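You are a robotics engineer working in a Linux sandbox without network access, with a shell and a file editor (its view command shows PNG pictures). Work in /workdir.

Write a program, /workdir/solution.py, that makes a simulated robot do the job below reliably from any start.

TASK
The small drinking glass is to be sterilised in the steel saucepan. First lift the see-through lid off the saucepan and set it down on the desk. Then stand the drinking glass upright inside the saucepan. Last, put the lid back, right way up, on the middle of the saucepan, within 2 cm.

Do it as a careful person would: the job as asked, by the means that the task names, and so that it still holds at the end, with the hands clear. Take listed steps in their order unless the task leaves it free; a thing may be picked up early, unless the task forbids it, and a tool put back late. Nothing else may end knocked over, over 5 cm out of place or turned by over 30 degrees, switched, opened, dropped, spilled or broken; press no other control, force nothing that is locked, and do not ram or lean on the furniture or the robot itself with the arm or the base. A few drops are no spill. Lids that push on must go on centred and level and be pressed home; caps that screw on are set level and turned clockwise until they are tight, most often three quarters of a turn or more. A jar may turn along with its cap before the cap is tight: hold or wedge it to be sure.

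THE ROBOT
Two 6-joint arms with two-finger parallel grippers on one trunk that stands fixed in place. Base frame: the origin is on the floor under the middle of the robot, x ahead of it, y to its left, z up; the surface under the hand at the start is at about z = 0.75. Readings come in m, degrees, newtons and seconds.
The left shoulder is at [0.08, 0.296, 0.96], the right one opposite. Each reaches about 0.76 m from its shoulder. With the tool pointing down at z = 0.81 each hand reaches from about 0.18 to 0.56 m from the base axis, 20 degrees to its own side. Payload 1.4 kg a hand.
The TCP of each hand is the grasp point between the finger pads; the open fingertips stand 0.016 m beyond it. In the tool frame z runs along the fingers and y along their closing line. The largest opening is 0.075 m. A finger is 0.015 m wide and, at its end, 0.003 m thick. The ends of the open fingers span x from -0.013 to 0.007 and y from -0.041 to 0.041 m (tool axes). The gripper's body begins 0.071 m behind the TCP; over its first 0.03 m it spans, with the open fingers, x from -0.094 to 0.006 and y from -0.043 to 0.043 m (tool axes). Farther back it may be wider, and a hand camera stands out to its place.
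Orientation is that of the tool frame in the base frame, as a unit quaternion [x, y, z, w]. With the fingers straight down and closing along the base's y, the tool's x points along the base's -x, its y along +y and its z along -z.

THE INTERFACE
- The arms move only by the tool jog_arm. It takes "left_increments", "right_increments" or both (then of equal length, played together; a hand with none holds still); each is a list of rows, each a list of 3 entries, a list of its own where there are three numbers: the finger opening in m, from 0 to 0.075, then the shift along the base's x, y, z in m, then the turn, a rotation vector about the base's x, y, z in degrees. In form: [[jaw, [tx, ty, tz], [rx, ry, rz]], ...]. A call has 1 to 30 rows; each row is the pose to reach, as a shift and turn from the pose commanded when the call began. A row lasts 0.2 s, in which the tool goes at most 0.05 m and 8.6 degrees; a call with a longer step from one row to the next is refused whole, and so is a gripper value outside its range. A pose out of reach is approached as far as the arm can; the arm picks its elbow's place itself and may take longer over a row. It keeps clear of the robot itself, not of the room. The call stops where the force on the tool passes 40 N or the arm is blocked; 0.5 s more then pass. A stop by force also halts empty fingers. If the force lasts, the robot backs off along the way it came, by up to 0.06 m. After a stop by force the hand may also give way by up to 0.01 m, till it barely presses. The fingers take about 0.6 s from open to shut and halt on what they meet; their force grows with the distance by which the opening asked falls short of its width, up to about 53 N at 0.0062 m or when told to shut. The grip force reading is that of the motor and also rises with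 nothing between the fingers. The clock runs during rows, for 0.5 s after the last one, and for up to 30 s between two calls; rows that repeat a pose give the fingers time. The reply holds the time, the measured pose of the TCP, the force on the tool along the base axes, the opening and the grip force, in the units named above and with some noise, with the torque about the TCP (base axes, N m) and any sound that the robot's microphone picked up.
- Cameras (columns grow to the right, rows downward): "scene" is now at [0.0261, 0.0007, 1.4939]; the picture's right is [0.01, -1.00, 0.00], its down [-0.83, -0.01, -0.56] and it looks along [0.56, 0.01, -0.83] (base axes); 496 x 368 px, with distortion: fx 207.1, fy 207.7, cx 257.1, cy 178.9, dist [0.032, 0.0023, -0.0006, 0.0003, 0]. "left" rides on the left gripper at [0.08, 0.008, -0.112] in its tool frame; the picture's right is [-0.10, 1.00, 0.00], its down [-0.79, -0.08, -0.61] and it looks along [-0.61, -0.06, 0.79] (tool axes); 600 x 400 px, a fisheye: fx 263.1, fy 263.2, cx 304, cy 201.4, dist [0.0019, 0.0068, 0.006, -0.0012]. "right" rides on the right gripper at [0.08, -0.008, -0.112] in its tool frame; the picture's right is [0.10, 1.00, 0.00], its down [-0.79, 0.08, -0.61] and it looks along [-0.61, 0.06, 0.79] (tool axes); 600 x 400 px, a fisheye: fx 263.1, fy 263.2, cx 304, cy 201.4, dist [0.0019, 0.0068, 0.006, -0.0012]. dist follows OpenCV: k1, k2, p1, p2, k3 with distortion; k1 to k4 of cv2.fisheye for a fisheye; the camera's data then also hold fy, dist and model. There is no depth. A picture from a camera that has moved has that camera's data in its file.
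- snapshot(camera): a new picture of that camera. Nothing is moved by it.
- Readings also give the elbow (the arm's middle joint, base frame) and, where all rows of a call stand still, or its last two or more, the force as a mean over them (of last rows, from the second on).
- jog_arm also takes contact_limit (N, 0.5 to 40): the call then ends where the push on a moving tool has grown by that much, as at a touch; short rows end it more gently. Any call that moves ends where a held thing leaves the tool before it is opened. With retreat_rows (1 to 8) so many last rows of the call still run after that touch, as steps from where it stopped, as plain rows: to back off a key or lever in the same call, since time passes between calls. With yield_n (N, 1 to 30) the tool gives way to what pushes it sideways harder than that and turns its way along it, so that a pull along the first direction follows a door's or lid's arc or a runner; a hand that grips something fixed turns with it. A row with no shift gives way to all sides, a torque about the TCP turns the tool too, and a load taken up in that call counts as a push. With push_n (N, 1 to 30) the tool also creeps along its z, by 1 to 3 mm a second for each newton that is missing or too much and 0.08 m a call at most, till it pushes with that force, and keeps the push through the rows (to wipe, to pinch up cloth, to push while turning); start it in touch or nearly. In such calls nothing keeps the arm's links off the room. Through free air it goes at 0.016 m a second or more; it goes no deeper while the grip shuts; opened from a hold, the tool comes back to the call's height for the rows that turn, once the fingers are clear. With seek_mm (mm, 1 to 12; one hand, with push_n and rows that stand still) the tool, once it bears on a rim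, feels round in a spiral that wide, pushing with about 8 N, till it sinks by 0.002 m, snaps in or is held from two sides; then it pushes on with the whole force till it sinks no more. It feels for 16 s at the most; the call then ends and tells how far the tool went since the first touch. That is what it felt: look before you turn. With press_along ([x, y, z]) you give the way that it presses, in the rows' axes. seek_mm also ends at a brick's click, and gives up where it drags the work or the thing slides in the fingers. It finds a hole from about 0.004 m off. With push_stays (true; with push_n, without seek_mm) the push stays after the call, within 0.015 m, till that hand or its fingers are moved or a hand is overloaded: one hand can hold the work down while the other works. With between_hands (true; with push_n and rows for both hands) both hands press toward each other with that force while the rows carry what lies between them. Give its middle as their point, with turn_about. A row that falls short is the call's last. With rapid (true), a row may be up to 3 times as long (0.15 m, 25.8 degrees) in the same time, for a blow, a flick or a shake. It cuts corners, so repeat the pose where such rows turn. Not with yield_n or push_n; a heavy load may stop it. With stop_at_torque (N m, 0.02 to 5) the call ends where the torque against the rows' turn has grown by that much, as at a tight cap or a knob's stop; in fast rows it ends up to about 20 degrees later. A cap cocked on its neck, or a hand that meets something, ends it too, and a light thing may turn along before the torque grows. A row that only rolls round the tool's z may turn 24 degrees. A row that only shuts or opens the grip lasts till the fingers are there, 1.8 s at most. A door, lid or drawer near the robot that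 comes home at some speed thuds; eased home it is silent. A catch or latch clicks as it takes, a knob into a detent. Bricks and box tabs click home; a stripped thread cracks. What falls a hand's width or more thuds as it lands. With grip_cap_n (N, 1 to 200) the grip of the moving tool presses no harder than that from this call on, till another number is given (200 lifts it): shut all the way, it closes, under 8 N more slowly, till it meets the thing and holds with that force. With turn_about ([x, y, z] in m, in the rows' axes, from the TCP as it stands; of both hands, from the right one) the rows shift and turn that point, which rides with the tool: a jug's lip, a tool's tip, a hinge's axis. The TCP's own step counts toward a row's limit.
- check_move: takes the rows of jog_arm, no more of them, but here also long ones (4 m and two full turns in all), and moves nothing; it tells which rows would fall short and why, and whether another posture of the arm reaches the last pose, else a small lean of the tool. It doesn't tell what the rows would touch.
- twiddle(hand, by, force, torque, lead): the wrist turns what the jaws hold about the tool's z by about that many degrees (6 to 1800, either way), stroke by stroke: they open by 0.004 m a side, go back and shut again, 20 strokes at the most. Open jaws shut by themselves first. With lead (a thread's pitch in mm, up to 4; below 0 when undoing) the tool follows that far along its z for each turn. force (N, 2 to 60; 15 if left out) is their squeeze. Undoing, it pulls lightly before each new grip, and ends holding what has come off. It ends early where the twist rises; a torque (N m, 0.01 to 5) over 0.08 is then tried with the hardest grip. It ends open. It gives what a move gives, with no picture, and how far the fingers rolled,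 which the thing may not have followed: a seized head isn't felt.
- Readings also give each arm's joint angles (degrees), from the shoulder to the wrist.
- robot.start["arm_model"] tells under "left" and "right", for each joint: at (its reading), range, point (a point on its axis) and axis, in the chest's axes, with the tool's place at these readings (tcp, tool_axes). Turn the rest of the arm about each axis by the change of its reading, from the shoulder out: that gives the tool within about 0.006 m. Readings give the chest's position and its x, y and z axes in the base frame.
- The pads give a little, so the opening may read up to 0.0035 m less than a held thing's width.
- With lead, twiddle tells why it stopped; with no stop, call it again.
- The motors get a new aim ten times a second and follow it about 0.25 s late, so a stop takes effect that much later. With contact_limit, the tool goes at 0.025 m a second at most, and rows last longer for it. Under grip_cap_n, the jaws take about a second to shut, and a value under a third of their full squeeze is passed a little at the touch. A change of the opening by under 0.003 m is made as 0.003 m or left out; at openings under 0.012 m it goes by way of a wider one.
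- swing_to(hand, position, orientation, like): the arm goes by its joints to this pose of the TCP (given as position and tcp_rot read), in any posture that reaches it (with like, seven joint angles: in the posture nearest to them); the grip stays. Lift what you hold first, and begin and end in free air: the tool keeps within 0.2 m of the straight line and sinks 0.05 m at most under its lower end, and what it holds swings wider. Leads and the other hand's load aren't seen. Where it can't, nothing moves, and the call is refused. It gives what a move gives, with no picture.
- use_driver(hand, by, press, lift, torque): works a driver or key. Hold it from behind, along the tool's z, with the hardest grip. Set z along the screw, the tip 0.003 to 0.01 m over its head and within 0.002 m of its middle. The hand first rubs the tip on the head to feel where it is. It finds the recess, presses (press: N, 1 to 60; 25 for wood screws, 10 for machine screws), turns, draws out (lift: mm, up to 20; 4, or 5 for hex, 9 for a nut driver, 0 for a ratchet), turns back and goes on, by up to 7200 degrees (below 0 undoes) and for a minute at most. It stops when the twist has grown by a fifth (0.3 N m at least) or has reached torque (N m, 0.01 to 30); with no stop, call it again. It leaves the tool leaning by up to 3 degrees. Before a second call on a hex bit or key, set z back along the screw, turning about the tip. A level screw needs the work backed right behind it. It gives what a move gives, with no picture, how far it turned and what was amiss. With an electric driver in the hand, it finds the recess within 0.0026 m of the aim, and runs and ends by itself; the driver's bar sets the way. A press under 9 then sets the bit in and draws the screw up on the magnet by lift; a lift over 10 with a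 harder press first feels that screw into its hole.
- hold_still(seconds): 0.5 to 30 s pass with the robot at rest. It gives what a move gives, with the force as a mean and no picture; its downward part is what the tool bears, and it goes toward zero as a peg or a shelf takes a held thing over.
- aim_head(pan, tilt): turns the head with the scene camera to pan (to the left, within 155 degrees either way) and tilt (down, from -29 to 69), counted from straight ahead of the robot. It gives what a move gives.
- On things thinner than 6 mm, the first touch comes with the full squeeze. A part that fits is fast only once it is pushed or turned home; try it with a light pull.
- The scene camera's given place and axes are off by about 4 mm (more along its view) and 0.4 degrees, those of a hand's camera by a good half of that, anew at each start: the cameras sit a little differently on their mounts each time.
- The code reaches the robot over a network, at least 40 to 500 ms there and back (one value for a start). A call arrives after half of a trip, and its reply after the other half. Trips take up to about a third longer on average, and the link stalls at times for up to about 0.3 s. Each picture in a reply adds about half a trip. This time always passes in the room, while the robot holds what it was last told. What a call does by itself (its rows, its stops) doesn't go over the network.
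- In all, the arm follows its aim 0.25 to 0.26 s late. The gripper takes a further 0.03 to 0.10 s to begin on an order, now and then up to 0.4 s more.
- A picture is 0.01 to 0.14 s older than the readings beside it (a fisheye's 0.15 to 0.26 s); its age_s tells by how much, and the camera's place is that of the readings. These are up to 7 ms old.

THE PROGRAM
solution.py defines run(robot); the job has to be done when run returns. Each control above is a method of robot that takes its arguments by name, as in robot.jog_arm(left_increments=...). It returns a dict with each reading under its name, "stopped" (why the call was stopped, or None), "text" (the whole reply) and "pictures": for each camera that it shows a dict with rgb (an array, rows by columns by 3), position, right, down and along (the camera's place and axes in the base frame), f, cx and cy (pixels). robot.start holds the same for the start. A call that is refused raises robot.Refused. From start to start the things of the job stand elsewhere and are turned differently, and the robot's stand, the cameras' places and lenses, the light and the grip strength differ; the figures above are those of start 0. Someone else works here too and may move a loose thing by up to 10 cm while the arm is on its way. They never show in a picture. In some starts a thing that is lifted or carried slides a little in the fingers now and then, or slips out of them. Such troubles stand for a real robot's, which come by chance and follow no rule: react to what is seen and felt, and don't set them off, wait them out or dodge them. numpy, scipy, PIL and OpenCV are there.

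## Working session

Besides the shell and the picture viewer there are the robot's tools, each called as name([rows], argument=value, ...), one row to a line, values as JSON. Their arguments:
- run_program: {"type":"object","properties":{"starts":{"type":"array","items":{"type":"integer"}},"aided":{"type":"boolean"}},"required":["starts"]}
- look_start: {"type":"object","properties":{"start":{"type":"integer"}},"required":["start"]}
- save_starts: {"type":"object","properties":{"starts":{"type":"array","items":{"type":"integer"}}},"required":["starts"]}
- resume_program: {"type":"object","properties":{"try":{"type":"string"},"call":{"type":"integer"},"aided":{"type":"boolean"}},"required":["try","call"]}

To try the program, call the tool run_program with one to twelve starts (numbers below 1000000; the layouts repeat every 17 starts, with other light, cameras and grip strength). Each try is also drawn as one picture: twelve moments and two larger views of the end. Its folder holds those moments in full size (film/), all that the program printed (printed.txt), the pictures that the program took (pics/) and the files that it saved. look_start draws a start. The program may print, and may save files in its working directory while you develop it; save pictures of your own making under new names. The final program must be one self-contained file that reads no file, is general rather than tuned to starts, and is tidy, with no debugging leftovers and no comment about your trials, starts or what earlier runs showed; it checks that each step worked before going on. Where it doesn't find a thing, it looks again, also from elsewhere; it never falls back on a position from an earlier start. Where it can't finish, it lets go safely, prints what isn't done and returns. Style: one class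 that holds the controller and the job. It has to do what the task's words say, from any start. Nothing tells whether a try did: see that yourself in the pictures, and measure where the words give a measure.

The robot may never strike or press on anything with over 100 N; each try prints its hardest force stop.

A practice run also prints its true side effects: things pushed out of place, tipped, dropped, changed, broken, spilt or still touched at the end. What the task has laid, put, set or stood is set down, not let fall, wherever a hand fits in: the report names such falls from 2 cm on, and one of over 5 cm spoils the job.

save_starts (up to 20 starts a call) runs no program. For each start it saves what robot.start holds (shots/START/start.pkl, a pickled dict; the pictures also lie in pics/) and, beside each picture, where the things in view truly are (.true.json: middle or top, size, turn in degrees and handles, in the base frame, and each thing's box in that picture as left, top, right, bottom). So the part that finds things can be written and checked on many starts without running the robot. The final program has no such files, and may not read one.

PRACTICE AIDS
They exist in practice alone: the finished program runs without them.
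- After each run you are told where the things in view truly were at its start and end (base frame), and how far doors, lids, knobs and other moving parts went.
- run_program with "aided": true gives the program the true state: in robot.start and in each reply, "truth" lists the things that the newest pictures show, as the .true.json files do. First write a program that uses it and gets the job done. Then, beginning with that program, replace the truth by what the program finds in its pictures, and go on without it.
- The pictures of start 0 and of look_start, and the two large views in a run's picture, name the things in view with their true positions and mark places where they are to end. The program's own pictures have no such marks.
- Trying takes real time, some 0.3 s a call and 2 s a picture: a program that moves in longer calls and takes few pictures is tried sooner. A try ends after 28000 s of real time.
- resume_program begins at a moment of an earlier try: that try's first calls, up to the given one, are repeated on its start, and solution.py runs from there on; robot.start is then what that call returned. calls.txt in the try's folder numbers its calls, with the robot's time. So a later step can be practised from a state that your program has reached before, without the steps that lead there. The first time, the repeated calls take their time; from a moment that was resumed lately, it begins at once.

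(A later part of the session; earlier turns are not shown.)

run_program(starts=[40,41,42,43,44,45,46,47,48,49,50,51], aided=true)

```text
start 40: the program ran to its end; ended at 218 s after 98 calls; force stops 0; side effects: none; picture: runs/015_start40/film.png
truly, at the start (base frame, m): saucepan lid middle [0.547, 0.162, 0.865], turned 1.0 degrees; repair desk top [0.722, 0.1, 0.75], turned -90.0 degrees; small glass middle [0.389, -0.078, 0.786], turned 69.0 degrees; saucepan top [0.547, 0.162, 0.755], turned 1.0 degrees; saucepan middle [0.63, 0.163, 0.799], turned 1.0 degrees
truly, at the end (base frame, m): saucepan lid middle [0.549, 0.162, 0.866], turned -1.0 degrees; repair desk top [0.722, 0.1, 0.75], turned -90.0 degrees; small glass middle [0.556, 0.158, 0.791], turned 106.0 degrees; saucepan top [0.547, 0.162, 0.755], turned 1.0 degrees; saucepan middle [0.63, 0.163, 0.799], turned 1.0 degrees
truly, parts that move: pen button slides from 0 (shut) to 5 (open) mm: -0 at the start, -0 to -0 on the way, -0 at the end
Done: the glass stands in the saucepan and the lid is back on.

start 41: the program ran to its end; ended at 222 s after 100 calls; force stops 0; side effects: none; picture: runs/015_start41/film.png
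truly, at the start (base frame, m): saucepan lid middle [0.41, 0.062, 0.865], turned 111.0 degrees; repair desk top [0.622, 0.1, 0.75], turned -90.0 degrees; small glass middle [0.28, -0.12, 0.786], turned 151.0 degrees; saucepan top [0.41, 0.062, 0.755], turned 111.0 degrees; saucepan middle [0.38, 0.139, 0.799], turned 111.0 degrees; microfibre cloth middle [0.596, -0.38, 0.772], its own corners [[0.626, -0.292, 0.753], [0.708, -0.46, 0.757], [0.566, -0.461, 0.759], [0.538, -0.3, 0.753]], 38% lying open
truly, at the end (base frame, m): saucepan lid middle [0.411, 0.061, 0.866], turned 113.0 degrees; repair desk top [0.622, 0.1, 0.75], turned -90.0 degrees; small glass middle [0.417, 0.058, 0.791], turned 178.0 degrees; saucepan top [0.41, 0.062, 0.755], turned 112.0 degrees; saucepan middle [0.38, 0.139, 0.799], turned 112.0 degrees; microfibre cloth middle [0.596, -0.38, 0.772], its own corners [[0.626, -0.292, 0.753], [0.708, -0.46, 0.757], [0.566, -0.461, 0.759], [0.538, -0.3, 0.753]], 38% lying open
truly, parts that move: lid latch turns from 0 (shut) to 60 (open) degrees: -0 at the start, -0 to -0 on the way, -0 at the end
Done: the glass stands in the saucepan and the lid is back on.

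start 42: the program ran to its end; ended at 211 s after 111 calls; force stops 0; side effects: none; picture: runs/015_start42/film.png
truly, at the start (base frame, m): saucepan lid middle [0.535, 0.19, 0.865], turned 96.0 degrees; small glass middle [0.508, -0.112, 0.786], turned 144.0 degrees; saucepan top [0.535, 0.19, 0.755], turned 96.0 degrees; saucepan middle [0.526, 0.273, 0.799], turned 96.0 degrees; power bank middle [0.566, 0.679, 0.762], turned -85.0 degrees
truly, at the end (base frame, m): saucepan lid middle [0.535, 0.189, 0.865], turned 120.0 degrees; repair desk top [0.672, 0.15, 0.75], turned -90.0 degrees; small glass middle [0.552, 0.186, 0.791], turned 173.0 degrees; saucepan top [0.535, 0.19, 0.755], turned 96.0 degrees; saucepan middle [0.526, 0.273, 0.799], turned 96.0 degrees
truly, parts that move: lid latch turns from 0 (shut) to 60 (open) degrees: -0 at the start, -0 to -0 on the way, -0 at the end; cook lever slides from 0 (shut) to 12 (open) mm: -0 at the start, -0 to -0 on the way, -0 at the end; pen button slides from 0 (shut) to 5 (open) mm: -0 at the start, -0 to -0 on the way, -0 at the end
  !! 73 stopped in row 7 (left hand): the held thing left the tool; the commanded pose is now the measured one []
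Setback: the lid has left the fingers.
Done: the glass stands in the saucepan and the lid is back on.

start 43: the program ran to its end; ended at 239 s after 131 calls; force stops 0; side effects: none; picture: runs/015_start43/film.png
truly, at the start (base frame, m): saucepan lid middle [0.484, 0.005, 0.865], turned -90.0 degrees; repair desk top [0.672, 0.05, 0.75], turned -90.0 degrees; small glass middle [0.299, -0.098, 0.786], turned -68.0 degrees; saucepan top [0.484, 0.005, 0.755], turned -90.0 degrees; saucepan middle [0.484, -0.078, 0.799], turned -90.0 degrees
truly, at the end (base frame, m): saucepan lid middle [0.484, 0.003, 0.866], turned -76.0 degrees; repair desk top [0.672, 0.05, 0.75], turned -90.0 degrees; small glass middle [0.489, 0.009, 0.791], turned -66.0 degrees; saucepan top [0.484, 0.005, 0.755], turned -90.0 degrees; saucepan middle [0.484, -0.078, 0.799], turned -90.0 degrees
truly, parts that move: lid latch turns from 0 (shut) to 60 (open) degrees: -0 at the start, -0 to -0 on the way, -0 at the end; power bank button slides from 0 (shut) to 1 (open) mm: -0 at the start, -0 to -0 on the way, -0 at the end
  !! 43 stopped in row 6 (left hand): the held thing left the tool; the commanded pose is now the measured one []
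Setback: the glass has left the fingers.
  !! 93 stopped in row 6 (left hand): the held thing left the tool; the commanded pose is now the measured one []
Setback: the lid has left the fingers.
Done: the glass stands in the saucepan and the lid is back on.

start 44: the program ran to its end; ended at 177 s after 95 calls; force stops 0; side effects: none; picture: runs/015_start44/film.png
truly, at the start (base frame, m): saucepan lid middle [0.604, -0.087, 0.865], turned 103.0 degrees; repair desk top [0.672, 0.05, 0.75], turned -90.0 degrees; small glass middle [0.328, -0.09, 0.786], turned -104.0 degrees; saucepan top [0.604, -0.087, 0.755], turned 103.0 degrees; saucepan middle [0.585, -0.006, 0.799], turned 103.0 degrees
truly, at the end (base frame, m): saucepan lid middle [0.605, -0.088, 0.866], turned 101.0 degrees; repair desk top [0.672, 0.05, 0.75], turned -90.0 degrees; small glass middle [0.611, -0.085, 0.791], turned -121.0 degrees; saucepan middle [0.585, -0.006, 0.799], turned 103.0 degrees
truly, parts that move: lid latch turns from 0 (shut) to 60 (open) degrees: -0 at the start, -0 to -0 on the way, -0 at the end; cook lever slides from 0 (shut) to 12 (open) mm: -0 at the start, -0 to -0 on the way, -0 at the end; rice cooker lid turns from 0 (shut) to 93 (open) degrees: -0 at the start, -0 to -0 on the way, -0 at the end
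Done: the glass stands in the saucepan and the lid is back on.

start 45: the program ran to its end; ended at 27 s after 33 calls; force stops 0; side effects: saucepan lid is still touched; picture: runs/015_start45/film.png
truly, at the start (base frame, m): saucepan lid middle [0.669, 0.02, 0.865], turned 137.0 degrees; repair desk top [0.722, 0.05, 0.75], turned -90.0 degrees; small glass middle [0.359, -0.164, 0.786], turned -148.0 degrees; saucepan middle [0.608, 0.076, 0.799], turned 137.0 degrees
truly, at the end (base frame, m): saucepan lid middle [0.67, 0.021, 0.865], turned 138.0 degrees; repair desk top [0.722, 0.05, 0.75], turned -90.0 degrees; small glass middle [0.359, -0.164, 0.786], turned -148.0 degrees; saucepan middle [0.608, 0.076, 0.799], turned 138.0 degrees; lid latch middle [0.913, -0.159, 0.922], turned to -0.0 degrees (shut 0.0, open 60.0); cook lever middle [0.998, -0.034, 0.828], slid to -0.0 (shut 0.0, open 0.012); tiny screw middle [0.699, -0.29, 0.752], turned -15.0 degrees; rice cooker lid middle [1.045, -0.15, 0.947], turned to -0.0 degrees (shut 0.0, open 93.0); rice cooker middle [1.049, -0.158, 0.843], turned -86.0 degrees
truly, parts that move: lid latch turns from 0 (shut) to 60 (open) degrees: -0 at the start, -0 to -0 on the way, -0 at the end; cook lever slides from 0 (shut) to 12 (open) mm: -0 at the start, -0 to -0 on the way, -0 at the end; rice cooker lid turns from 0 (shut) to 93 (open) degrees: -0 at the start, -0 to -0 on the way, -0 at the end
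Setback: row 1 steps farther than a row can; nothing moved.
Setback: row 1 steps farther than a row can; nothing moved.
Setback: row 1 steps farther than a row can; nothing moved.
Setback: row 1 steps farther than a row can; nothing moved.
Setback: row 1 steps farther than a row can; nothing moved.
Setback: row 1 steps farther than a row can; nothing moved.
Setback: row 1 steps farther than a row can; nothing moved.
Setback: row 1 steps farther than a row can; nothing moved.
Setback: row 1 steps farther than a row can; nothing moved.
Setback: row 1 steps farther than a row can; nothing moved.
Setback: row 1 steps farther than a row can; nothing moved.
Setback: row 1 steps farther than a row can; nothing moved.
Setback: row 1 steps farther than a row can; nothing moved.
Setback: row 1 steps farther than a row can; nothing moved.
Setback: row 1 steps farther than a row can; nothing moved.
Setback: row 1 steps farther than a row can; nothing moved.
Setback: row 1 steps farther than a row can; nothing moved.
Setback: row 1 steps farther than a row can; nothing moved.
Setback: row 1 steps farther than a row can; nothing moved.
Setback: row 1 steps farther than a row can; nothing moved.
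Setback: row 1 steps farther than a row can; nothing moved.
Setback: row 1 steps farther than a row can; nothing moved.
Not done: the glass does not stand in the saucepan, and the lid is not put back over it.

start 46: the program ran to its end; ended at 220 s after 97 calls; force stops 0; side effects: none; picture: runs/015_start46/film.png
truly, at the start (base frame, m): saucepan lid middle [0.587, -0.06, 0.865], turned 80.0 degrees; repair desk top [0.672, 0.05, 0.75], turned -90.0 degrees; small glass middle [0.418, -0.169, 0.786], turned -145.0 degrees; saucepan top [0.587, -0.06, 0.755], turned 80.0 degrees; saucepan middle [0.601, 0.022, 0.799], turned 80.0 degrees
truly, at the end (base frame, m): saucepan lid middle [0.588, -0.06, 0.865], turned 81.0 degrees; repair desk top [0.672, 0.05, 0.75], turned -90.0 degrees; small glass middle [0.601, -0.053, 0.791], turned -139.0 degrees; saucepan top [0.587, -0.06, 0.755], turned 80.0 degrees; saucepan middle [0.601, 0.022, 0.799], turned 80.0 degrees
truly, parts that move: lid latch turns from 0 (shut) to 60 (open) degrees: -0 at the start, -0 to -0 on the way, -0 at the end; rice cooker lid turns from 0 (shut) to 93 (open) degrees: -0 at the start, -0 to -0 on the way, -0 at the end; cook lever slides from 0 (shut) to 12 (open) mm: -0 at the start, -0 to -0 on the way, -0 at the end
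Done: the glass stands in the saucepan and the lid is back on.

start 47: the program ran to its end; ended at 179 s after 98 calls; force stops 0; side effects: none; picture: runs/015_start47/film.png
truly, at the start (base frame, m): saucepan lid middle [0.608, 0.106, 0.865], turned -95.0 degrees; repair desk top [0.672, 0.15, 0.75], turned -90.0 degrees; small glass middle [0.384, -0.006, 0.786], turned 110.0 degrees; saucepan top [0.608, 0.106, 0.755], turned -95.0 degrees; saucepan middle [0.601, 0.023, 0.799], turned -95.0 degrees
truly, at the end (base frame, m): saucepan lid middle [0.608, 0.105, 0.865], turned -96.0 degrees; repair desk top [0.672, 0.15, 0.75], turned -90.0 degrees; small glass middle [0.626, 0.101, 0.791], turned 134.0 degrees; saucepan top [0.608, 0.106, 0.755], turned -95.0 degrees; saucepan middle [0.601, 0.023, 0.799], turned -95.0 degrees
truly, parts that move: lid latch turns from 0 (shut) to 60 (open) degrees: -0 at the start, -0 to -0 on the way, -0 at the end; cook lever slides from 0 (shut) to 12 (open) mm: -0 at the start, -0 to -0 on the way, -0 at the end; rice cooker lid turns from 0 (shut) to 93 (open) degrees: -0 at the start, -0 to -0 on the way, -0 at the end
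Done: the glass stands in the saucepan and the lid is back on.

start 48: the program ran to its end; ended at 191 s after 101 calls; force stops 0; side effects: none; picture: runs/015_start48/film.png
truly, at the start (base frame, m): saucepan lid middle [0.515, 0.215, 0.865], turned -40.0 degrees; repair desk top [0.672, 0.15, 0.75], turned -90.0 degrees; small glass middle [0.406, -0.169, 0.786], turned 160.0 degrees; saucepan top [0.515, 0.215, 0.755], turned -40.0 degrees; saucepan middle [0.579, 0.161, 0.799], turned -40.0 degrees
truly, at the end (base frame, m): saucepan lid middle [0.516, 0.214, 0.866], turned -39.0 degrees; repair desk top [0.672, 0.15, 0.75], turned -90.0 degrees; small glass middle [0.538, 0.211, 0.791], turned -158.0 degrees; saucepan top [0.515, 0.215, 0.755], turned -40.0 degrees; saucepan middle [0.579, 0.161, 0.799], turned -40.0 degrees
truly, parts that move: lid latch turns from 0 (shut) to 60 (open) degrees: -0 at the start, -0 to -0 on the way, -0 at the end; cook lever slides from 0 (shut) to 12 (open) mm: -0 at the start, -0 to -0 on the way, -0 at the end
Done: the glass stands in the saucepan and the lid is back on.

start 49: the program ran to its end; ended at 168 s after 94 calls; force stops 0; side effects: none; picture: runs/015_start49/film.png
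truly, at the start (base frame, m): saucepan lid middle [0.497, 0.11, 0.865], turned 154.0 degrees; small glass middle [0.44, -0.166, 0.786], turned 81.0 degrees; saucepan top [0.497, 0.11, 0.755], turned 154.0 degrees; saucepan middle [0.422, 0.147, 0.799], turned 154.0 degrees
truly, at the end (base frame, m): saucepan lid middle [0.498, 0.111, 0.866], turned 159.0 degrees; small glass middle [0.514, 0.131, 0.791], turned 97.0 degrees; saucepan top [0.497, 0.11, 0.755], turned 154.0 degrees; saucepan middle [0.422, 0.146, 0.799], turned 154.0 degrees; microfibre cloth middle [0.596, -0.33, 0.772], its own corners [[0.626, -0.242, 0.753], [0.708, -0.41, 0.757], [0.566, -0.411, 0.759], [0.538, -0.25, 0.753]], 38% lying open
truly, parts that move: lid latch turns from 0 (shut) to 60 (open) degrees: -0 at the start, -0 to -0 on the way, -0 at the end; cook lever slides from 0 (shut) to 12 (open) mm: -0 at the start, -0 to -0 on the way, -0 at the end; power bank button slides from 0 (shut) to 1 (open) mm: -0 at the start, -0 to -0 on the way, -0 at the end
Done: the glass stands in the saucepan and the lid is back on.

start 50: the program ran to its end; ended at 176 s after 97 calls; force stops 0; side effects: none; picture: runs/015_start50/film.png
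truly, at the start (base frame, m): saucepan lid middle [0.498, 0.04, 0.865], turned -172.0 degrees; small glass middle [0.453, -0.27, 0.786], turned -49.0 degrees; saucepan top [0.498, 0.04, 0.755], turned -172.0 degrees; saucepan middle [0.416, 0.028, 0.799], turned -172.0 degrees
truly, at the end (base frame, m): saucepan lid middle [0.498, 0.039, 0.866], turned -172.0 degrees; repair desk top [0.672, 0.05, 0.75], turned -90.0 degrees; small glass middle [0.504, 0.044, 0.791], turned -14.0 degrees; saucepan top [0.498, 0.04, 0.755], turned -172.0 degrees; saucepan middle [0.416, 0.028, 0.799], turned -172.0 degrees
truly, parts that move: lid latch turns from 0 (shut) to 60 (open) degrees: -0 at the start, -0 to -0 on the way, -0 at the end; power bank button slides from 0 (shut) to 1 (open) mm: -0 at the start, -0 to -0 on the way, -0 at the end; cook lever slides from 0 (shut) to 12 (open) mm: -0 at the start, -0 to -0 on the way, -0 at the end
Done: the glass stands in the saucepan and the lid is back on.

start 51: the program ran to its end; ended at 205 s after 100 calls; force stops 0; side effects: none; picture: runs/015_start51/film.png
truly, at the start (base frame, m): saucepan lid middle [0.572, 0.131, 0.865], turned 38.0 degrees; repair desk top [0.672, 0.1, 0.75], turned -90.0 degrees; small glass middle [0.314, 0.006, 0.786], turned -21.0 degrees; saucepan top [0.572, 0.131, 0.755], turned 38.0 degrees; saucepan middle [0.638, 0.182, 0.799], turned 38.0 degrees
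truly, at the end (base frame, m): saucepan lid middle [0.573, 0.131, 0.866], turned 37.0 degrees; repair desk top [0.672, 0.1, 0.75], turned -90.0 degrees; small glass middle [0.579, 0.125, 0.791], turned 7.0 degrees; saucepan top [0.572, 0.131, 0.755], turned 38.0 degrees; saucepan middle [0.638, 0.182, 0.799], turned 38.0 degrees
truly, parts that move: lid latch turns from 0 (shut) to 60 (open) degrees: -0 at the start, -0 to -0 on the way, -0 at the end; cook lever slides from 0 (shut) to 12 (open) mm: -0 at the start, -0 to -0 on the way, -0 at the end; power bank button slides from 0 (shut) to 1 (open) mm: -0 at the start, -0 to -0 on the way, -0 at the end
Done: the glass stands in the saucepan and the lid is back on.
```

run_program(starts=[52,53,54,55,56,57,58,59,60,61,62,63], aided=true)

```text
start 52: the program ran to its end; ended at 189 s after 105 calls; force stops 0; side effects: none; picture: runs/016_start52/film.png
truly, at the start (base frame, m): saucepan lid middle [0.512, 0.025, 0.865], turned -92.0 degrees; small glass middle [0.345, -0.14, 0.786], turned -126.0 degrees; saucepan top [0.512, 0.025, 0.755], turned -92.0 degrees; saucepan middle [0.509, -0.058, 0.799], turned -92.0 degrees; microfibre cloth middle [0.596, -0.38, 0.772], its own corners [[0.626, -0.292, 0.753], [0.708, -0.46, 0.757], [0.566, -0.461, 0.759], [0.538, -0.3, 0.753]], 38% lying open
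truly, at the end (base frame, m): saucepan lid middle [0.512, 0.026, 0.866], turned -92.0 degrees; repair desk top [0.622, 0.1, 0.75], turned -90.0 degrees; small glass middle [0.517, 0.021, 0.791], turned -100.0 degrees; saucepan top [0.512, 0.025, 0.755], turned -92.0 degrees; saucepan middle [0.509, -0.058, 0.799], turned -92.0 degrees; microfibre cloth middle [0.596, -0.38, 0.772], its own corners [[0.626, -0.292, 0.753], [0.708, -0.46, 0.757], [0.566, -0.461, 0.759], [0.538, -0.3, 0.753]], 38% lying open
truly, parts that move: lid latch turns from 0 (shut) to 60 (open) degrees: -0 at the start, -0 to -0 on the way, -0 at the end; cook lever slides from 0 (shut) to 12 (open) mm: -0 at the start, -0 to -0 on the way, -0 at the end; power bank button slides from 0 (shut) to 1 (open) mm: -0 at the start, -0 to -0 on the way, -0 at the end
Setback: the lid is 5 cm from where it was seen.
Done: the glass stands in the saucepan and the lid is back on.

start 53: the program ran to its end; ended at 166 s after 94 calls; force stops 0; side effects: none; picture: runs/016_start53/film.png
truly, at the start (base frame, m): saucepan lid middle [0.41, 0.146, 0.865], turned 2.0 degrees; repair desk top [0.622, 0.1, 0.75], turned -90.0 degrees; small glass middle [0.407, -0.082, 0.786], turned 46.0 degrees; saucepan top [0.41, 0.146, 0.755], turned 2.0 degrees; saucepan middle [0.493, 0.15, 0.799], turned 2.0 degrees
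truly, at the end (base frame, m): saucepan lid middle [0.411, 0.146, 0.866], turned 2.0 degrees; repair desk top [0.622, 0.1, 0.75], turned -90.0 degrees; small glass middle [0.418, 0.143, 0.791], turned 72.0 degrees; saucepan top [0.41, 0.145, 0.755], turned 3.0 degrees; saucepan middle [0.493, 0.149, 0.799], turned 3.0 degrees; microfibre cloth middle [0.596, -0.38, 0.772], its own corners [[0.626, -0.292, 0.753], [0.708, -0.46, 0.757], [0.566, -0.461, 0.759], [0.538, -0.3, 0.753]], 38% lying open
truly, parts that move: lid latch turns from 0 (shut) to 60 (open) degrees: -0 at the start, -0 to -0 on the way, -0 at the end
Done: the glass stands in the saucepan and the lid is back on.

start 54: the program ran to its end; ended at 216 s after 113 calls; force stops 0; side effects: none; picture: runs/016_start54/film.png
truly, at the start (base frame, m): saucepan lid middle [0.528, 0.174, 0.865], turned -142.0 degrees; repair desk top [0.622, 0.1, 0.75], turned -90.0 degrees; small glass middle [0.265, -0.179, 0.786], turned 110.0 degrees; saucepan top [0.528, 0.174, 0.755], turned -142.0 degrees; saucepan middle [0.463, 0.122, 0.799], turned -142.0 degrees
truly, at the end (base frame, m): saucepan lid middle [0.529, 0.174, 0.866], turned -120.0 degrees; repair desk top [0.622, 0.1, 0.75], turned -90.0 degrees; small glass middle [0.534, 0.173, 0.791], turned 162.0 degrees; saucepan top [0.528, 0.174, 0.755], turned -142.0 degrees; saucepan middle [0.463, 0.122, 0.799], turned -142.0 degrees
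truly, parts that move: lid latch turns from 0 (shut) to 60 (open) degrees: -0 at the start, -0 to -0 on the way, -0 at the end; cook lever slides from 0 (shut) to 12 (open) mm: -0 at the start, -0 to -0 on the way, -0 at the end; pen button slides from 0 (shut) to 5 (open) mm: -0 at the start, -0 to -0 on the way, -0 at the end; power bank button slides from 0 (shut) to 1 (open) mm: -0 at the start, -0 to -0 on the way, -0 at the end
  !! 75 stopped in row 7 (left hand): the held thing left the tool; the commanded pose is now the measured one []
Setback: the lid has left the fingers.
Done: the glass stands in the saucepan and the lid is back on.

start 55: the program ran to its end; ended at 190 s after 93 calls; force stops 0; side effects: none; picture: runs/016_start55/film.png
truly, at the start (base frame, m): saucepan lid middle [0.564, 0.11, 0.865], turned 136.0 degrees; repair desk top [0.672, 0.1, 0.75], turned -90.0 degrees; small glass middle [0.272, -0.077, 0.786], turned 69.0 degrees; saucepan top [0.564, 0.11, 0.755], turned 136.0 degrees; saucepan middle [0.504, 0.168, 0.799], turned 136.0 degrees
truly, at the end (base frame, m): saucepan lid middle [0.565, 0.111, 0.865], turned 138.0 degrees; repair desk top [0.672, 0.1, 0.75], turned -90.0 degrees; small glass middle [0.568, 0.109, 0.791], turned 108.0 degrees; saucepan top [0.564, 0.11, 0.755], turned 136.0 degrees; saucepan middle [0.504, 0.168, 0.799], turned 136.0 degrees
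truly, parts that move: lid latch turns from 0 (shut) to 60 (open) degrees: -0 at the start, -0 to -0 on the way, -0 at the end; cook lever slides from 0 (shut) to 12 (open) mm: -0 at the start, -0 to -0 on the way, -0 at the end
Done: the glass stands in the saucepan and the lid is back on.

start 56: the program ran to its end; ended at 186 s after 100 calls; force stops 0; side effects: none; picture: runs/016_start56/film.png
truly, at the start (base frame, m): saucepan lid middle [0.609, 0.135, 0.865], turned -84.0 degrees; repair desk top [0.672, 0.1, 0.75], turned -90.0 degrees; small glass middle [0.42, -0.023, 0.786], turned 123.0 degrees; saucepan top [0.609, 0.135, 0.755], turned -84.0 degrees; saucepan middle [0.617, 0.052, 0.799], turned -84.0 degrees
truly, at the end (base frame, m): saucepan lid middle [0.61, 0.134, 0.866], turned -83.0 degrees; repair desk top [0.672, 0.1, 0.75], turned -90.0 degrees; small glass middle [0.633, 0.128, 0.791], turned 148.0 degrees; saucepan top [0.609, 0.135, 0.755], turned -84.0 degrees; saucepan middle [0.618, 0.053, 0.799], turned -84.0 degrees
truly, parts that move: lid latch turns from 0 (shut) to 60 (open) degrees: -0 at the start, -0 to -0 on the way, -0 at the end; cook lever slides from 0 (shut) to 12 (open) mm: -0 at the start, -0 to -0 on the way, -0 at the end; power bank button slides from 0 (shut) to 1 (open) mm: -0 at the start, -0 to -0 on the way, -0 at the end
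Done: the glass stands in the saucepan and the lid is back on.

start 57: the program ran to its end; ended at 194 s after 101 calls; force stops 0; side effects: none; picture: runs/016_start57/film.png
truly, at the start (base frame, m): saucepan lid middle [0.547, 0.162, 0.865], turned 1.0 degrees; repair desk top [0.722, 0.1, 0.75], turned -90.0 degrees; small glass middle [0.389, -0.078, 0.786], turned 69.0 degrees; saucepan top [0.547, 0.162, 0.755], turned 1.0 degrees; saucepan middle [0.63, 0.163, 0.799], turned 1.0 degrees
truly, at the end (base frame, m): saucepan lid middle [0.548, 0.162, 0.865], turned 1.0 degrees; repair desk top [0.722, 0.1, 0.75], turned -90.0 degrees; small glass middle [0.556, 0.16, 0.791], turned 102.0 degrees; saucepan top [0.547, 0.162, 0.755], turned 1.0 degrees; saucepan middle [0.63, 0.163, 0.799], turned 1.0 degrees
truly, parts that move: pen button slides from 0 (shut) to 5 (open) mm: -0 at the start, -0 to -0 on the way, -0 at the end
Done: the glass stands in the saucepan and the lid is back on.

start 58: the program ran to its end; ended at 179 s after 96 calls; force stops 0; side effects: none; picture: runs/016_start58/film.png
truly, at the start (base frame, m): saucepan lid middle [0.41, 0.062, 0.865], turned 111.0 degrees; repair desk top [0.622, 0.1, 0.75], turned -90.0 degrees; small glass middle [0.28, -0.12, 0.786], turned 151.0 degrees; saucepan top [0.41, 0.062, 0.755], turned 111.0 degrees; saucepan middle [0.38, 0.139, 0.799], turned 111.0 degrees; microfibre cloth middle [0.596, -0.38, 0.772], its own corners [[0.626, -0.292, 0.753], [0.708, -0.46, 0.757], [0.566, -0.461, 0.759], [0.538, -0.3, 0.753]], 38% lying open
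truly, at the end (base frame, m): saucepan lid middle [0.41, 0.06, 0.866], turned 113.0 degrees; repair desk top [0.622, 0.1, 0.75], turned -90.0 degrees; small glass middle [0.414, 0.067, 0.791], turned 153.0 degrees; saucepan top [0.41, 0.062, 0.755], turned 111.0 degrees; saucepan middle [0.38, 0.139, 0.799], turned 111.0 degrees; microfibre cloth middle [0.596, -0.38, 0.772], its own corners [[0.626, -0.292, 0.753], [0.708, -0.46, 0.757], [0.566, -0.461, 0.759], [0.538, -0.3, 0.753]], 38% lying open
truly, parts that move: lid latch turns from 0 (shut) to 60 (open) degrees: -0 at the start, -0 to -0 on the way, -0 at the end
Done: the glass stands in the saucepan and the lid is back on.

start 59: the program ran to its end; ended at 183 s after 101 calls; force stops 0; side effects: none; picture: runs/016_start59/film.png
truly, at the start (base frame, m): saucepan lid middle [0.535, 0.19, 0.865], turned 96.0 degrees; small glass middle [0.508, -0.112, 0.786], turned 144.0 degrees; saucepan top [0.535, 0.19, 0.755], turned 96.0 degrees; saucepan middle [0.526, 0.273, 0.799], turned 96.0 degrees
truly, at the end (base frame, m): saucepan lid middle [0.536, 0.19, 0.865], turned 101.0 degrees; repair desk top [0.672, 0.15, 0.75], turned -90.0 degrees; small glass middle [0.555, 0.185, 0.791], turned 170.0 degrees; saucepan top [0.535, 0.19, 0.755], turned 96.0 degrees; saucepan middle [0.526, 0.273, 0.799], turned 96.0 degrees
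truly, parts that move: lid latch turns from 0 (shut) to 60 (open) degrees: -0 at the start, -0 to -0 on the way, -0 at the end; cook lever slides from 0 (shut) to 12 (open) mm: -0 at the start, -0 to -0 on the way, -0 at the end; pen button slides from 0 (shut) to 5 (open) mm: -0 at the start, -0 to -0 on the way, -0 at the end
Done: the glass stands in the saucepan and the lid is back on.

start 60: the program ran to its end; ended at 187 s after 103 calls; force stops 0; side effects: none; picture: runs/016_start60/film.png
truly, at the start (base frame, m): saucepan lid middle [0.484, 0.005, 0.865], turned -90.0 degrees; repair desk top [0.672, 0.05, 0.75], turned -90.0 degrees; small glass middle [0.299, -0.098, 0.786], turned -68.0 degrees; saucepan top [0.484, 0.005, 0.755], turned -90.0 degrees; saucepan middle [0.484, -0.078, 0.799], turned -90.0 degrees
truly, at the end (base frame, m): saucepan lid middle [0.483, 0.003, 0.866], turned -92.0 degrees; repair desk top [0.672, 0.05, 0.75], turned -90.0 degrees; small glass middle [0.487, 0.0, 0.791], turned -48.0 degrees; saucepan top [0.483, 0.004, 0.755], turned -90.0 degrees; saucepan middle [0.483, -0.079, 0.799], turned -90.0 degrees
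truly, parts that move: lid latch turns from 0 (shut) to 60 (open) degrees: -0 at the start, -0 to -0 on the way, -0 at the end; power bank button slides from 0 (shut) to 1 (open) mm: -0 at the start, -0 to -0 on the way, -0 at the end
Done: the glass stands in the saucepan and the lid is back on.

start 61: the program ran to its end; ended at 403 s after 193 calls; force stops 0; side effects: saucepan lid was let fall 5 cm into its place; picture: runs/016_start61/film.png
truly, at the start (base frame, m): saucepan lid middle [0.604, -0.087, 0.865], turned 103.0 degrees; repair desk top [0.672, 0.05, 0.75], turned -90.0 degrees; small glass middle [0.328, -0.09, 0.786], turned -104.0 degrees; saucepan top [0.604, -0.087, 0.755], turned 103.0 degrees; saucepan middle [0.585, -0.006, 0.799], turned 103.0 degrees
truly, at the end (base frame, m): saucepan lid middle [0.564, -0.12, 0.872], turned 139.0 degrees; repair desk top [0.672, 0.05, 0.75], turned -90.0 degrees; small glass middle [0.611, -0.085, 0.791], turned -127.0 degrees; saucepan top [0.604, -0.087, 0.755], turned 104.0 degrees; saucepan middle [0.584, -0.006, 0.799], turned 104.0 degrees
truly, parts that move: lid latch turns from 0 (shut) to 60 (open) degrees: -0 at the start, -0 to -0 on the way, -0 at the end; rice cooker lid turns from 0 (shut) to 93 (open) degrees: -0 at the start, -0 to -0 on the way, -0 at the end; cook lever slides from 0 (shut) to 12 (open) mm: -0 at the start, -0 to -0 on the way, -0 at the end
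  !! 79 stopped in row 9 (right hand): the held thing left the tool; the commanded pose is now the measured one []
Setback: the lid has left the fingers.
Setback: the right hand stays 2 cm short of its place.
  !! 112 stopped in row 10 (right hand): the held thing left the tool; the commanded pose is now the measured one []
Setback: the lid has left the fingers.
Setback: the lid is 6 cm from where it was seen.
Setback: the lid is 5 cm from where it was seen.
Setback: the lid is 6 cm from where it was seen.
Setback: the lid is 5 cm from where it was seen.
Setback: the lid is 6 cm from where it was seen.
Setback: the lid is 5 cm from where it was seen.
Setback: the lid is 5 cm from where it was seen.
Setback: the lid is 6 cm from where it was seen.
Setback: the lid is 6 cm from where it was seen.
Setback: the lid is 5 cm from where it was seen.
Setback: the lid is 5 cm from where it was seen.
Not done: the glass stands in the saucepan, but the lid is not back on.

start 62: the program ran to its end; ended at 422 s after 206 calls; force stops 0; side effects: none; picture: runs/016_start62/film.png
truly, at the start (base frame, m): saucepan lid middle [0.669, 0.02, 0.865], turned 137.0 degrees; repair desk top [0.722, 0.05, 0.75], turned -90.0 degrees; small glass middle [0.359, -0.164, 0.786], turned -148.0 degrees; saucepan middle [0.608, 0.076, 0.799], turned 137.0 degrees
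truly, at the end (base frame, m): saucepan lid middle [0.67, 0.019, 0.865], turned 153.0 degrees; repair desk top [0.722, 0.05, 0.75], turned -90.0 degrees; small glass middle [0.683, 0.013, 0.791], turned -115.0 degrees; saucepan middle [0.608, 0.076, 0.799], turned 137.0 degrees
truly, parts that move: lid latch turns from 0 (shut) to 60 (open) degrees: -0 at the start, -0 to -0 on the way, -0 at the end; cook lever slides from 0 (shut) to 12 (open) mm: -0 at the start, -0 to -0 on the way, -0 at the end; rice cooker lid turns from 0 (shut) to 93 (open) degrees: -0 at the start, -0 to -0 on the way, -0 at the end
Setback: the left camera does not find the lid.
Setback: the left camera does not find the lid.
Setback: the left camera does not find the lid.
Setback: the left camera does not find the lid.
Setback: the left camera does not find the lid.
Setback: the left camera does not find the lid.
Setback: the lid is 5 cm from where it was seen.
Done: the glass stands in the saucepan and the lid is back on.

start 63: the program ran to its end; ended at 206 s after 94 calls; force stops 0; side effects: none; picture: runs/016_start63/film.png
truly, at the start (base frame, m): saucepan lid middle [0.587, -0.06, 0.865], turned 80.0 degrees; repair desk top [0.672, 0.05, 0.75], turned -90.0 degrees; small glass middle [0.418, -0.169, 0.786], turned -145.0 degrees; saucepan top [0.587, -0.06, 0.755], turned 80.0 degrees; saucepan middle [0.601, 0.022, 0.799], turned 80.0 degrees
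truly, at the end (base frame, m): saucepan lid middle [0.588, -0.059, 0.866], turned 80.0 degrees; repair desk top [0.672, 0.05, 0.75], turned -90.0 degrees; small glass middle [0.605, -0.051, 0.791], turned -140.0 degrees; saucepan top [0.587, -0.06, 0.755], turned 80.0 degrees; saucepan middle [0.601, 0.022, 0.799], turned 80.0 degrees
truly, parts that move: lid latch turns from 0 (shut) to 60 (open) degrees: -0 at the start, -0 to -0 on the way, -0 at the end; rice cooker lid turns from 0 (shut) to 93 (open) degrees: -0 at the start, -0 to -0 on the way, -0 at the end; cook lever slides from 0 (shut) to 12 (open) mm: -0 at the start, -0 to -0 on the way, -0 at the end
Done: the glass stands in the saucepan and the lid is back on.
```

```bash
cd /workdir && F() { sed -E 's/attempt\///; s/sag .* el/el/' | cut -c1-200; }; echo == 45; head -24 runs/015_start45/log.txt | F; echo == 61; grep -A62 -B4 '!! 79' runs/016_start61/log.txt | F
```

```text
== 45
   #1 park/move l at [0.2887 0.3782 1.101 ] err [-1.4 -1.8  1. ] [ 0.1 -0.4  0.2] el 108 F [1.8, -1.1, 1.2] w 0.075
   #2 park/move r at [ 0.2883 -0.3804  1.1021] err [-1.8 -0.4  2.1] [-0.3 -0.1 -0.3] el 108 F [1.5, 0.8, 2.2] w 0.075
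  LOOK 0 #4 t=8.6 survey scene [('n lid', [0.669, 0.02, 0.865], 0), ('glass', [0.359, -0.164, 0.786], 0), ('cepan', [0.608, 0.076, 0.799], 0)]
  desk True pan [0.6698 0.0218 0.846 ] handle 136.0 lid [0.6698 0.0218 0.85  ] glass [ 0.3601 -0.1607  0.821 ]
PLAN left 55 8 [0.67, 0.022, 0.889] 4.0
   #5 pick/move l at [0.6117 0.0401 0.9573] err [-0.6  1.2 -1.7] [0.1 0.1 0.4] el 70 F [-6.4, 4.3, -1.1] w 0.075
  LOOK 1 #6 t=16.9 pick left [('n lid', [0.669, 0.02, 0.865], 0), ('glass', [0.359, -0.164, 0.786], 0), ('cepan', [0.608, 0.076, 0.799], 0)]
    find lid [0.6743 0.0178 0.8435] d=[ 4.5 -4.  -6.5] n=[1.6 1.1] share 0.74 sup 0.90
   #7 pick/move l at [0.6607 0.0249 0.9231] err [ 0.5 -0.1 -0.8] [ 0.1 -0.1 -0.1] el 47 F [-2.7, 1.1, 0.1] w 0.075
  LOOK 2 #8 t=19.7 pick left [('n lid', [0.669, 0.02, 0.865], 0), ('glass', [0.359, -0.164, 0.786], 0), ('cepan', [0.608, 0.076, 0.799], 0)]
    find lid [0.6785 0.0224 0.8446] d=[ 1.1  2.5 -0.4] n=[-0.2  0.2] share 0.73 sup 0.92
   #9 pick/move l at [0.6751 0.0234 0.8838] err [-1.2  0.2  0.3] [0.2 0.3 0.1] el 44 F [-8.3, 3.1, -0.2] w 0.075
  LOOK 3 #10 t=22.4 pick left [('n lid', [0.669, 0.02, 0.865], 0), ('glass', [0.359, -0.164, 0.786], 0), ('cepan', [0.608, 0.076, 0.799], 0)]
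    find lid [0.6787 0.0226 0.8433] d=[ 0.4  0.  -1.1] n=[ 1.2 -0.3] share 0.57 sup 0.57
  fingers#11 0.0 0.0392 54.0 [0.6771 0.0217 0.8862]
   #12 pick/move l at [0.6771 0.0217 0.8862] err [  2.   -1.7 -23.6] [-0.3 -0.4 -0.3] el 44 F [-1.5, -0.3, 1.4] w 0.0392
Setback: row 1 steps farther than a row can; nothing moved.
   #13 rise/move l at [0.6771 0.0217 0.8862] err [  3.2  -1.  -33.8] [0. 0. 0.] el 44 F [-1.5, -0.3, 1.4] w 0.0392
Setback: row 1 steps farther than a row can; nothing moved.
   #14 rise/move l at [0.6771 0.0217 0.8862] err [  3.2  -1.  -33.8] [0. 0. 0.] el 44 F [-1.5, -0.3, 1.4] w 0.0392
Setback: row 1 steps farther than a row can; nothing moved.
   #15 rise/move l at [0.6771 0.0217 0.8862] err [  3.2  -1.  -33.8] [0. 0. 0.] el 44 F [-1.5, -0.3, 1.4] w 0.0392
Setback: row 1 steps farther than a row can; nothing moved.
   #16 rise/move l at [0.6771 0.0217 0.8862] err [  3.2  -1.  -33.8] [0. 0. 0.] el 44 F [-1.5, -0.3, 1.4] w 0.0392
== 61
   #76 pick/move r at [ 0.4011 -0.3395  0.798 ] err [-0.9 -0.2 -0. ] [ 0.2 -0.  -0.1] el 139 F [-2.1, 0.4, 1.2] w 0.0749
  LOOK 20 #77 t=147.9 pick right [('n lid', [0.403, -0.341, 0.779], 0), ('glass', [0.612, -0.085, 0.791], 0), ('cepan', [0.585, -0.006, 0.799], 0)]
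    find lid [ 0.4033 -0.3396  0.7583] d=[-0.7 -0.1 -0.7] n=[-0.5 -0.1] share 0.57 sup 0.73
  fingers#78 0.0 0.0395 56.3 [ 0.4049 -0.3398  0.7997]
  !! 79 stopped in row 9 (right hand): the held thing left the tool; the commanded pose is now the measured one []
   #79 pick/move r at [ 0.4125 -0.3409  0.8356] err [11.4 -1.4 11.6] [-0.2 -2.8 -0. ] el 136 F [2.5, -0.1, -1.8] w 0.0
Setback: the lid has left the fingers.
  fingers#80 0.069 0.0692 0.0 [ 0.4119 -0.3409  0.8349]
   #81 rise/move r at [ 0.4068 -0.3408  0.8848] err [-0.1 -0.5 -0.1] [-0.  -0.1  0. ] el 132 F [0.3, 0.4, -2.1] w 0.0692
   #82 rise/move r at [ 0.3767 -0.3374  0.9501] err [-0.4 -0.6  0.1] [ 0.1 -0.3  0. ] el 127 F [-0.6, -1.1, -2.8] w 0.0692
   #83 park/move r at [ 0.2895 -0.3796  1.1026] err [-0.5  0.4  2.6] [-0.3 -0.6 -0.2] el 106 F [1.7, 0.4, -0.4] w 0.0749
  LOOK 21 #85 t=164.0 survey scene [('n lid', [0.402, -0.339, 0.779], 0), ('glass', [0.612, -0.085, 0.791], 0), ('cepan', [0.585, -0.006, 0.799], 0)]
  desk True pan [ 0.6015 -0.0845  0.846 ] handle 102.0 lid [ 0.4021 -0.3368  0.764 ] glass [ 0.3291 -0.0902  0.821 ]
PLAN right 35 -16 [0.402, -0.337, 0.803] 0.5
   #86 pick/move r at [ 0.3462 -0.3141  0.9484] err [-0.3  0.1 -1.6] [0.1 0.6 0.4] el 126 F [0.8, -1.2, 1.9] w 0.0749
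   #87 pick/move r at [ 0.3468 -0.3142  0.8734] err [ 0.3 -0.   0.4] [0.2 0.1 0.3] el 140 F [-0.3, -0.5, 1.2] w 0.0749
  LOOK 22 #88 t=169.7 pick right [('n lid', [0.402, -0.339, 0.779], 0), ('glass', [0.612, -0.085, 0.791], 0), ('cepan', [0.585, -0.006, 0.799], 0)]
    find lid [ 0.4052 -0.3378  0.7629] d=[ 3.1 -1.1 -1.1] n=[-1.2  0.5] share 0.91 sup 0.91
   #89 pick/move r at [ 0.3851 -0.3301  0.8391] err [-1.2  0.  -1.4] [-0.   0.2 -0.5] el 138 F [-3.2, 0.7, -1.0] w 0.0749
  LOOK 23 #90 t=172.5 pick right [('n lid', [0.402, -0.339, 0.779], 0), ('glass', [0.612, -0.085, 0.791], 0), ('cepan', [0.585, -0.006, 0.799], 0)]
    find lid [ 0.4022 -0.3381  0.7602] d=[-0.8 -1.2 -1.3] n=[-0.4  0. ] share 0.71 sup 0.83
   #91 pick/move r at [ 0.3999 -0.3367  0.7981] err [ 0.   0.6 -1. ] [-0.2  0.1 -0.3] el 138 F [-2.1, 1.1, 0.3] w 0.0749
  LOOK 24 #92 t=175.7 pick right [('n lid', [0.402, -0.339, 0.779], 0), ('glass', [0.612, -0.085, 0.791], 0), ('cepan', [0.585, -0.006, 0.799], 0)]
    find lid [ 0.4012 -0.3382  0.759 ] d=[-0.5 -0.1 -1.1] n=[-0.1 -0.1] share 0.60 sup 0.76
  fingers#93 0.0 0.0395 55.9 [ 0.4033 -0.3379  0.7999]
   #94 pick/move r at [ 0.3994 -0.3371  0.8246] err [-0.5 -0.4  0.5] [-0.1 -0.4  0. ] el 137 F [1.2, 0.5, -5.4] w 0.0395
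  LOOK 25 #95 t=181.1 pick right [('n lid', [0.4, -0.337, 0.803], 0), ('glass', [0.612, -0.085, 0.791], 0), ('cepan', [0.585, -0.006, 0.799], 0)]
    find lid [ 0.4004 -0.3352  0.7839] d=[-0.7  3.3 -1.6] n=[ 0.2 -0.1] share 0.65 sup 0.83
PLAN right 35 0 [0.601, -0.084, 0.889] 1.1
   #96 rise/move r at [ 0.3942 -0.3366  0.8746] err [-0.6 -1.4  0. ] [0. 0. 0.] el 132 F [-0.5, 0.0, -5.6] w 0.0395
   #97 rise/move r at [ 0.3667 -0.3235  0.9502] err [-0.3  0.4  0.2] [0.1 0.  0.2] el 125 F [0.0, -1.6, -5.7] w 0.0395
   #98 carry/move r at [ 0.5358 -0.1111  0.9508] err [-0.7 -0.7  0.8] [ 0.  -0.4 -0.4] el 75 F [-8.4, -3.1, -6.1] w 0.0391
  LOOK 26 #99 t=190.9 seat_lid right [('n lid', [0.53, -0.115, 0.928], 4), ('glass', [0.612, -0.085, 0.791], 0), ('cepan', [0.585, -0.006, 0.799], 0)]
    find lid [ 0.5317 -0.1107  0.9099] d=[-3.5 -1.6 -0.2] n=[-2.6 -0.8] share 0.55 sup 0.75
    find saucepan [ 0.6031 -0.0808  0.8449] d=[ 1.6  3.7 -1.1] n=[ 0.6 -0.5] share 0.76 sup 0.96
   #100 seat_lid/move r at [ 0.5779 -0.0949  0.9342] err [ 0.2 -0.4  3.2] [-0.  -0.7 -0.2] el 52 F [-7.9, -2.7, -5.5] w 0.0391
   #101 seat_lid/move r at [ 0.5781 -0.0941  0.9331] err [0.4 0.4 2.1] [-0.1 -0.2  0. ] el 51 F [-5.6, -1.2, -4.2] w 0.0391
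  LOOK 27 #102 t=195.7 seat_lid right [('n lid', [0.571, -0.098, 0.91], 1), ('glass', [0.612, -0.085, 0.791], 0), ('cepan', [0.585, -0.006, 0.799], 0)]
    find lid [ 0.5726 -0.0949  0.8925] d=[ 0.3 -0.4  0.1] n=[-0.2  0.2] share 0.65 sup 0.87
    find saucepan [ 0.6054 -0.0835  0.8452] d=[ 1.2 -1.7 -0.2] n=[-0.1 -0. ] share 0.58 sup 0.98
   #103 seat_lid/move r at [ 0.606  -0.0851  0.9019] err [ -4.9  -2.1 -15.7] [-0.9  2.1 -0.2] el 22 F [3.8, 2.0, -2.4] w 0.0391
   #104 seat_lid/move r at [ 0.605  -0.0845  0.9081] err [-5.9 -1.5 -9.5] [-0.7  1.7  0.2] el 24 F [-1.4, -0.3, -3.7] w 0.0391
   #105 seat_lid/move r at [ 0.6027 -0.0864  0.8942] err [ -8.2  -3.4 -23.4] [-1.4  3.3 -0.1] el 23 F [4.7, 2.9, -2.5] w 0.0391
   #106 seat_lid/move r at [ 0.6041 -0.0856  0.9078] err [-6.8 -2.6 -9.8] [-0.6  2.2  0. ] el 23 F [1.1, 1.2, -0.6] w 0.0388
   #107 seat_lid/move r at [ 0.6047 -0.085   0.895 ] err [ -6.2  -2.  -22.6] [-1.1  2.9  0. ] el 22 F [4.7, 1.9, -2.9] w 0.0388
Setback: the right hand stays 2 cm short of its place.
   #108 rise/move r at [ 0.5944 -0.0898  0.9118] err [-8.  -3.9 -8.2] [-0.5  1.3  0. ] el 20 F [3.2, 1.6, -2.9] w 0.0388
   #109 rise/move r at [ 0.5774 -0.0957  0.9557] err [5.2 2.2 5.7] [ 0.4 -1.3  0.1] el 37 F [4.2, 2.2, -2.1] w 0.0388
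PLAN right 35 16 [0.605, -0.084, 0.888] 2.2
   #110 carry/move r at [ 0.5542 -0.1261  0.9556] err [4.4 0.2 5.6] [ 0.1 -0.5 -0.3] el 69 F [7.4, 3.3, -0.4] w 0.0388
  LOOK 28 #111 t=212.4 seat_lid right [('n lid', [0.544, -0.133, 0.933], 5), ('glass', [0.612, -0.085, 0.791], 0), ('cepan', [0.585, -0.006, 0.799], 0)]
    find lid [ 0.5467 -0.1301  0.9143] d=[-4.  -2.9 -0.5] n=[-3.7 -2.3] share 0.52 sup 0.74
    find saucepan [ 0.604  -0.0853  0.8432] d=[-1.2 -1.7 -1.8] n=[0.7 0.3] share 0.80 sup 1.00
  !! 112 stopped in row 10 (right hand): the held thing left the tool; the commanded pose is now the measured one []
   #112 seat_lid/move r at [ 0.5951 -0.0988  0.9586] err [ 7.2  1.5 28.9] [ 1.6 -4.1  0.3] el 39 F [0.7, -0.8, 0.3] w 0.0
Setback: the lid has left the fingers.
  fingers#113 0.069 0.0688 0.1 [ 0.5949 -0.0989  0.9574]
   #114 park/move r at [ 0.2886 -0.379   1.1067] err [-1.4  1.   6.7] [-0.3 -0.9 -0. ] el 106 F [1.2, 1.2, -2.2] w 0.0749
  LOOK 29 #116 t=224.8 survey scene [('n lid', [0.564, -0.12, 0.872], 0), ('glass', [0.611, -0.085, 0.791], 0), ('cepan', [0.584, -0.006, 0.799], 0)]
  desk True pan [ 0.601  -0.0839  0.846 ] handle 102.0 lid [ 0.5661 -0.1194  0.85  ] glass [ 0.3291 -0.0902  0.821 ]
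PLAN right 40 0 [0.566, -0.119, 0.889] 0.8
   #117 pick/move r at [ 0.5118 -0.1388  0.9628] err [2.2 0.8 3.8] [ 0.3 -0.3 -0. ] el 90 F [-2.7, -0.5, -0.7] w 0.0749
  LOOK 30 #118 t=230.6 pick right [('n lid', [0.564, -0.12, 0.872], 0), ('glass', [0.611, -0.085, 0.791], 0), ('cepan', [0.584, -0.006, 0.799], 0)]
    find lid [ 0.6078 -0.0808  0.843 ] d=[41.7 38.6 -7. ] n=[-0.2  0. ] share 0.79 sup 0.79
Setback: the lid is 6 cm from where it was seen.
   #119 park/move r at [ 0.2884 -0.3793  1.1033] err [-1.6  0.7  3.3] [-0.3 -0.5 -0.1] el 106 F [0.9, 0.4, -2.1] w 0.0749
  LOOK 31 #121 t=236.9 survey scene [('n lid', [0.564, -0.12, 0.872], 0), ('glass', [0.611, -0.085, 0.791], 0), ('cepan', [0.584, -0.006, 0.799], 0)]
```

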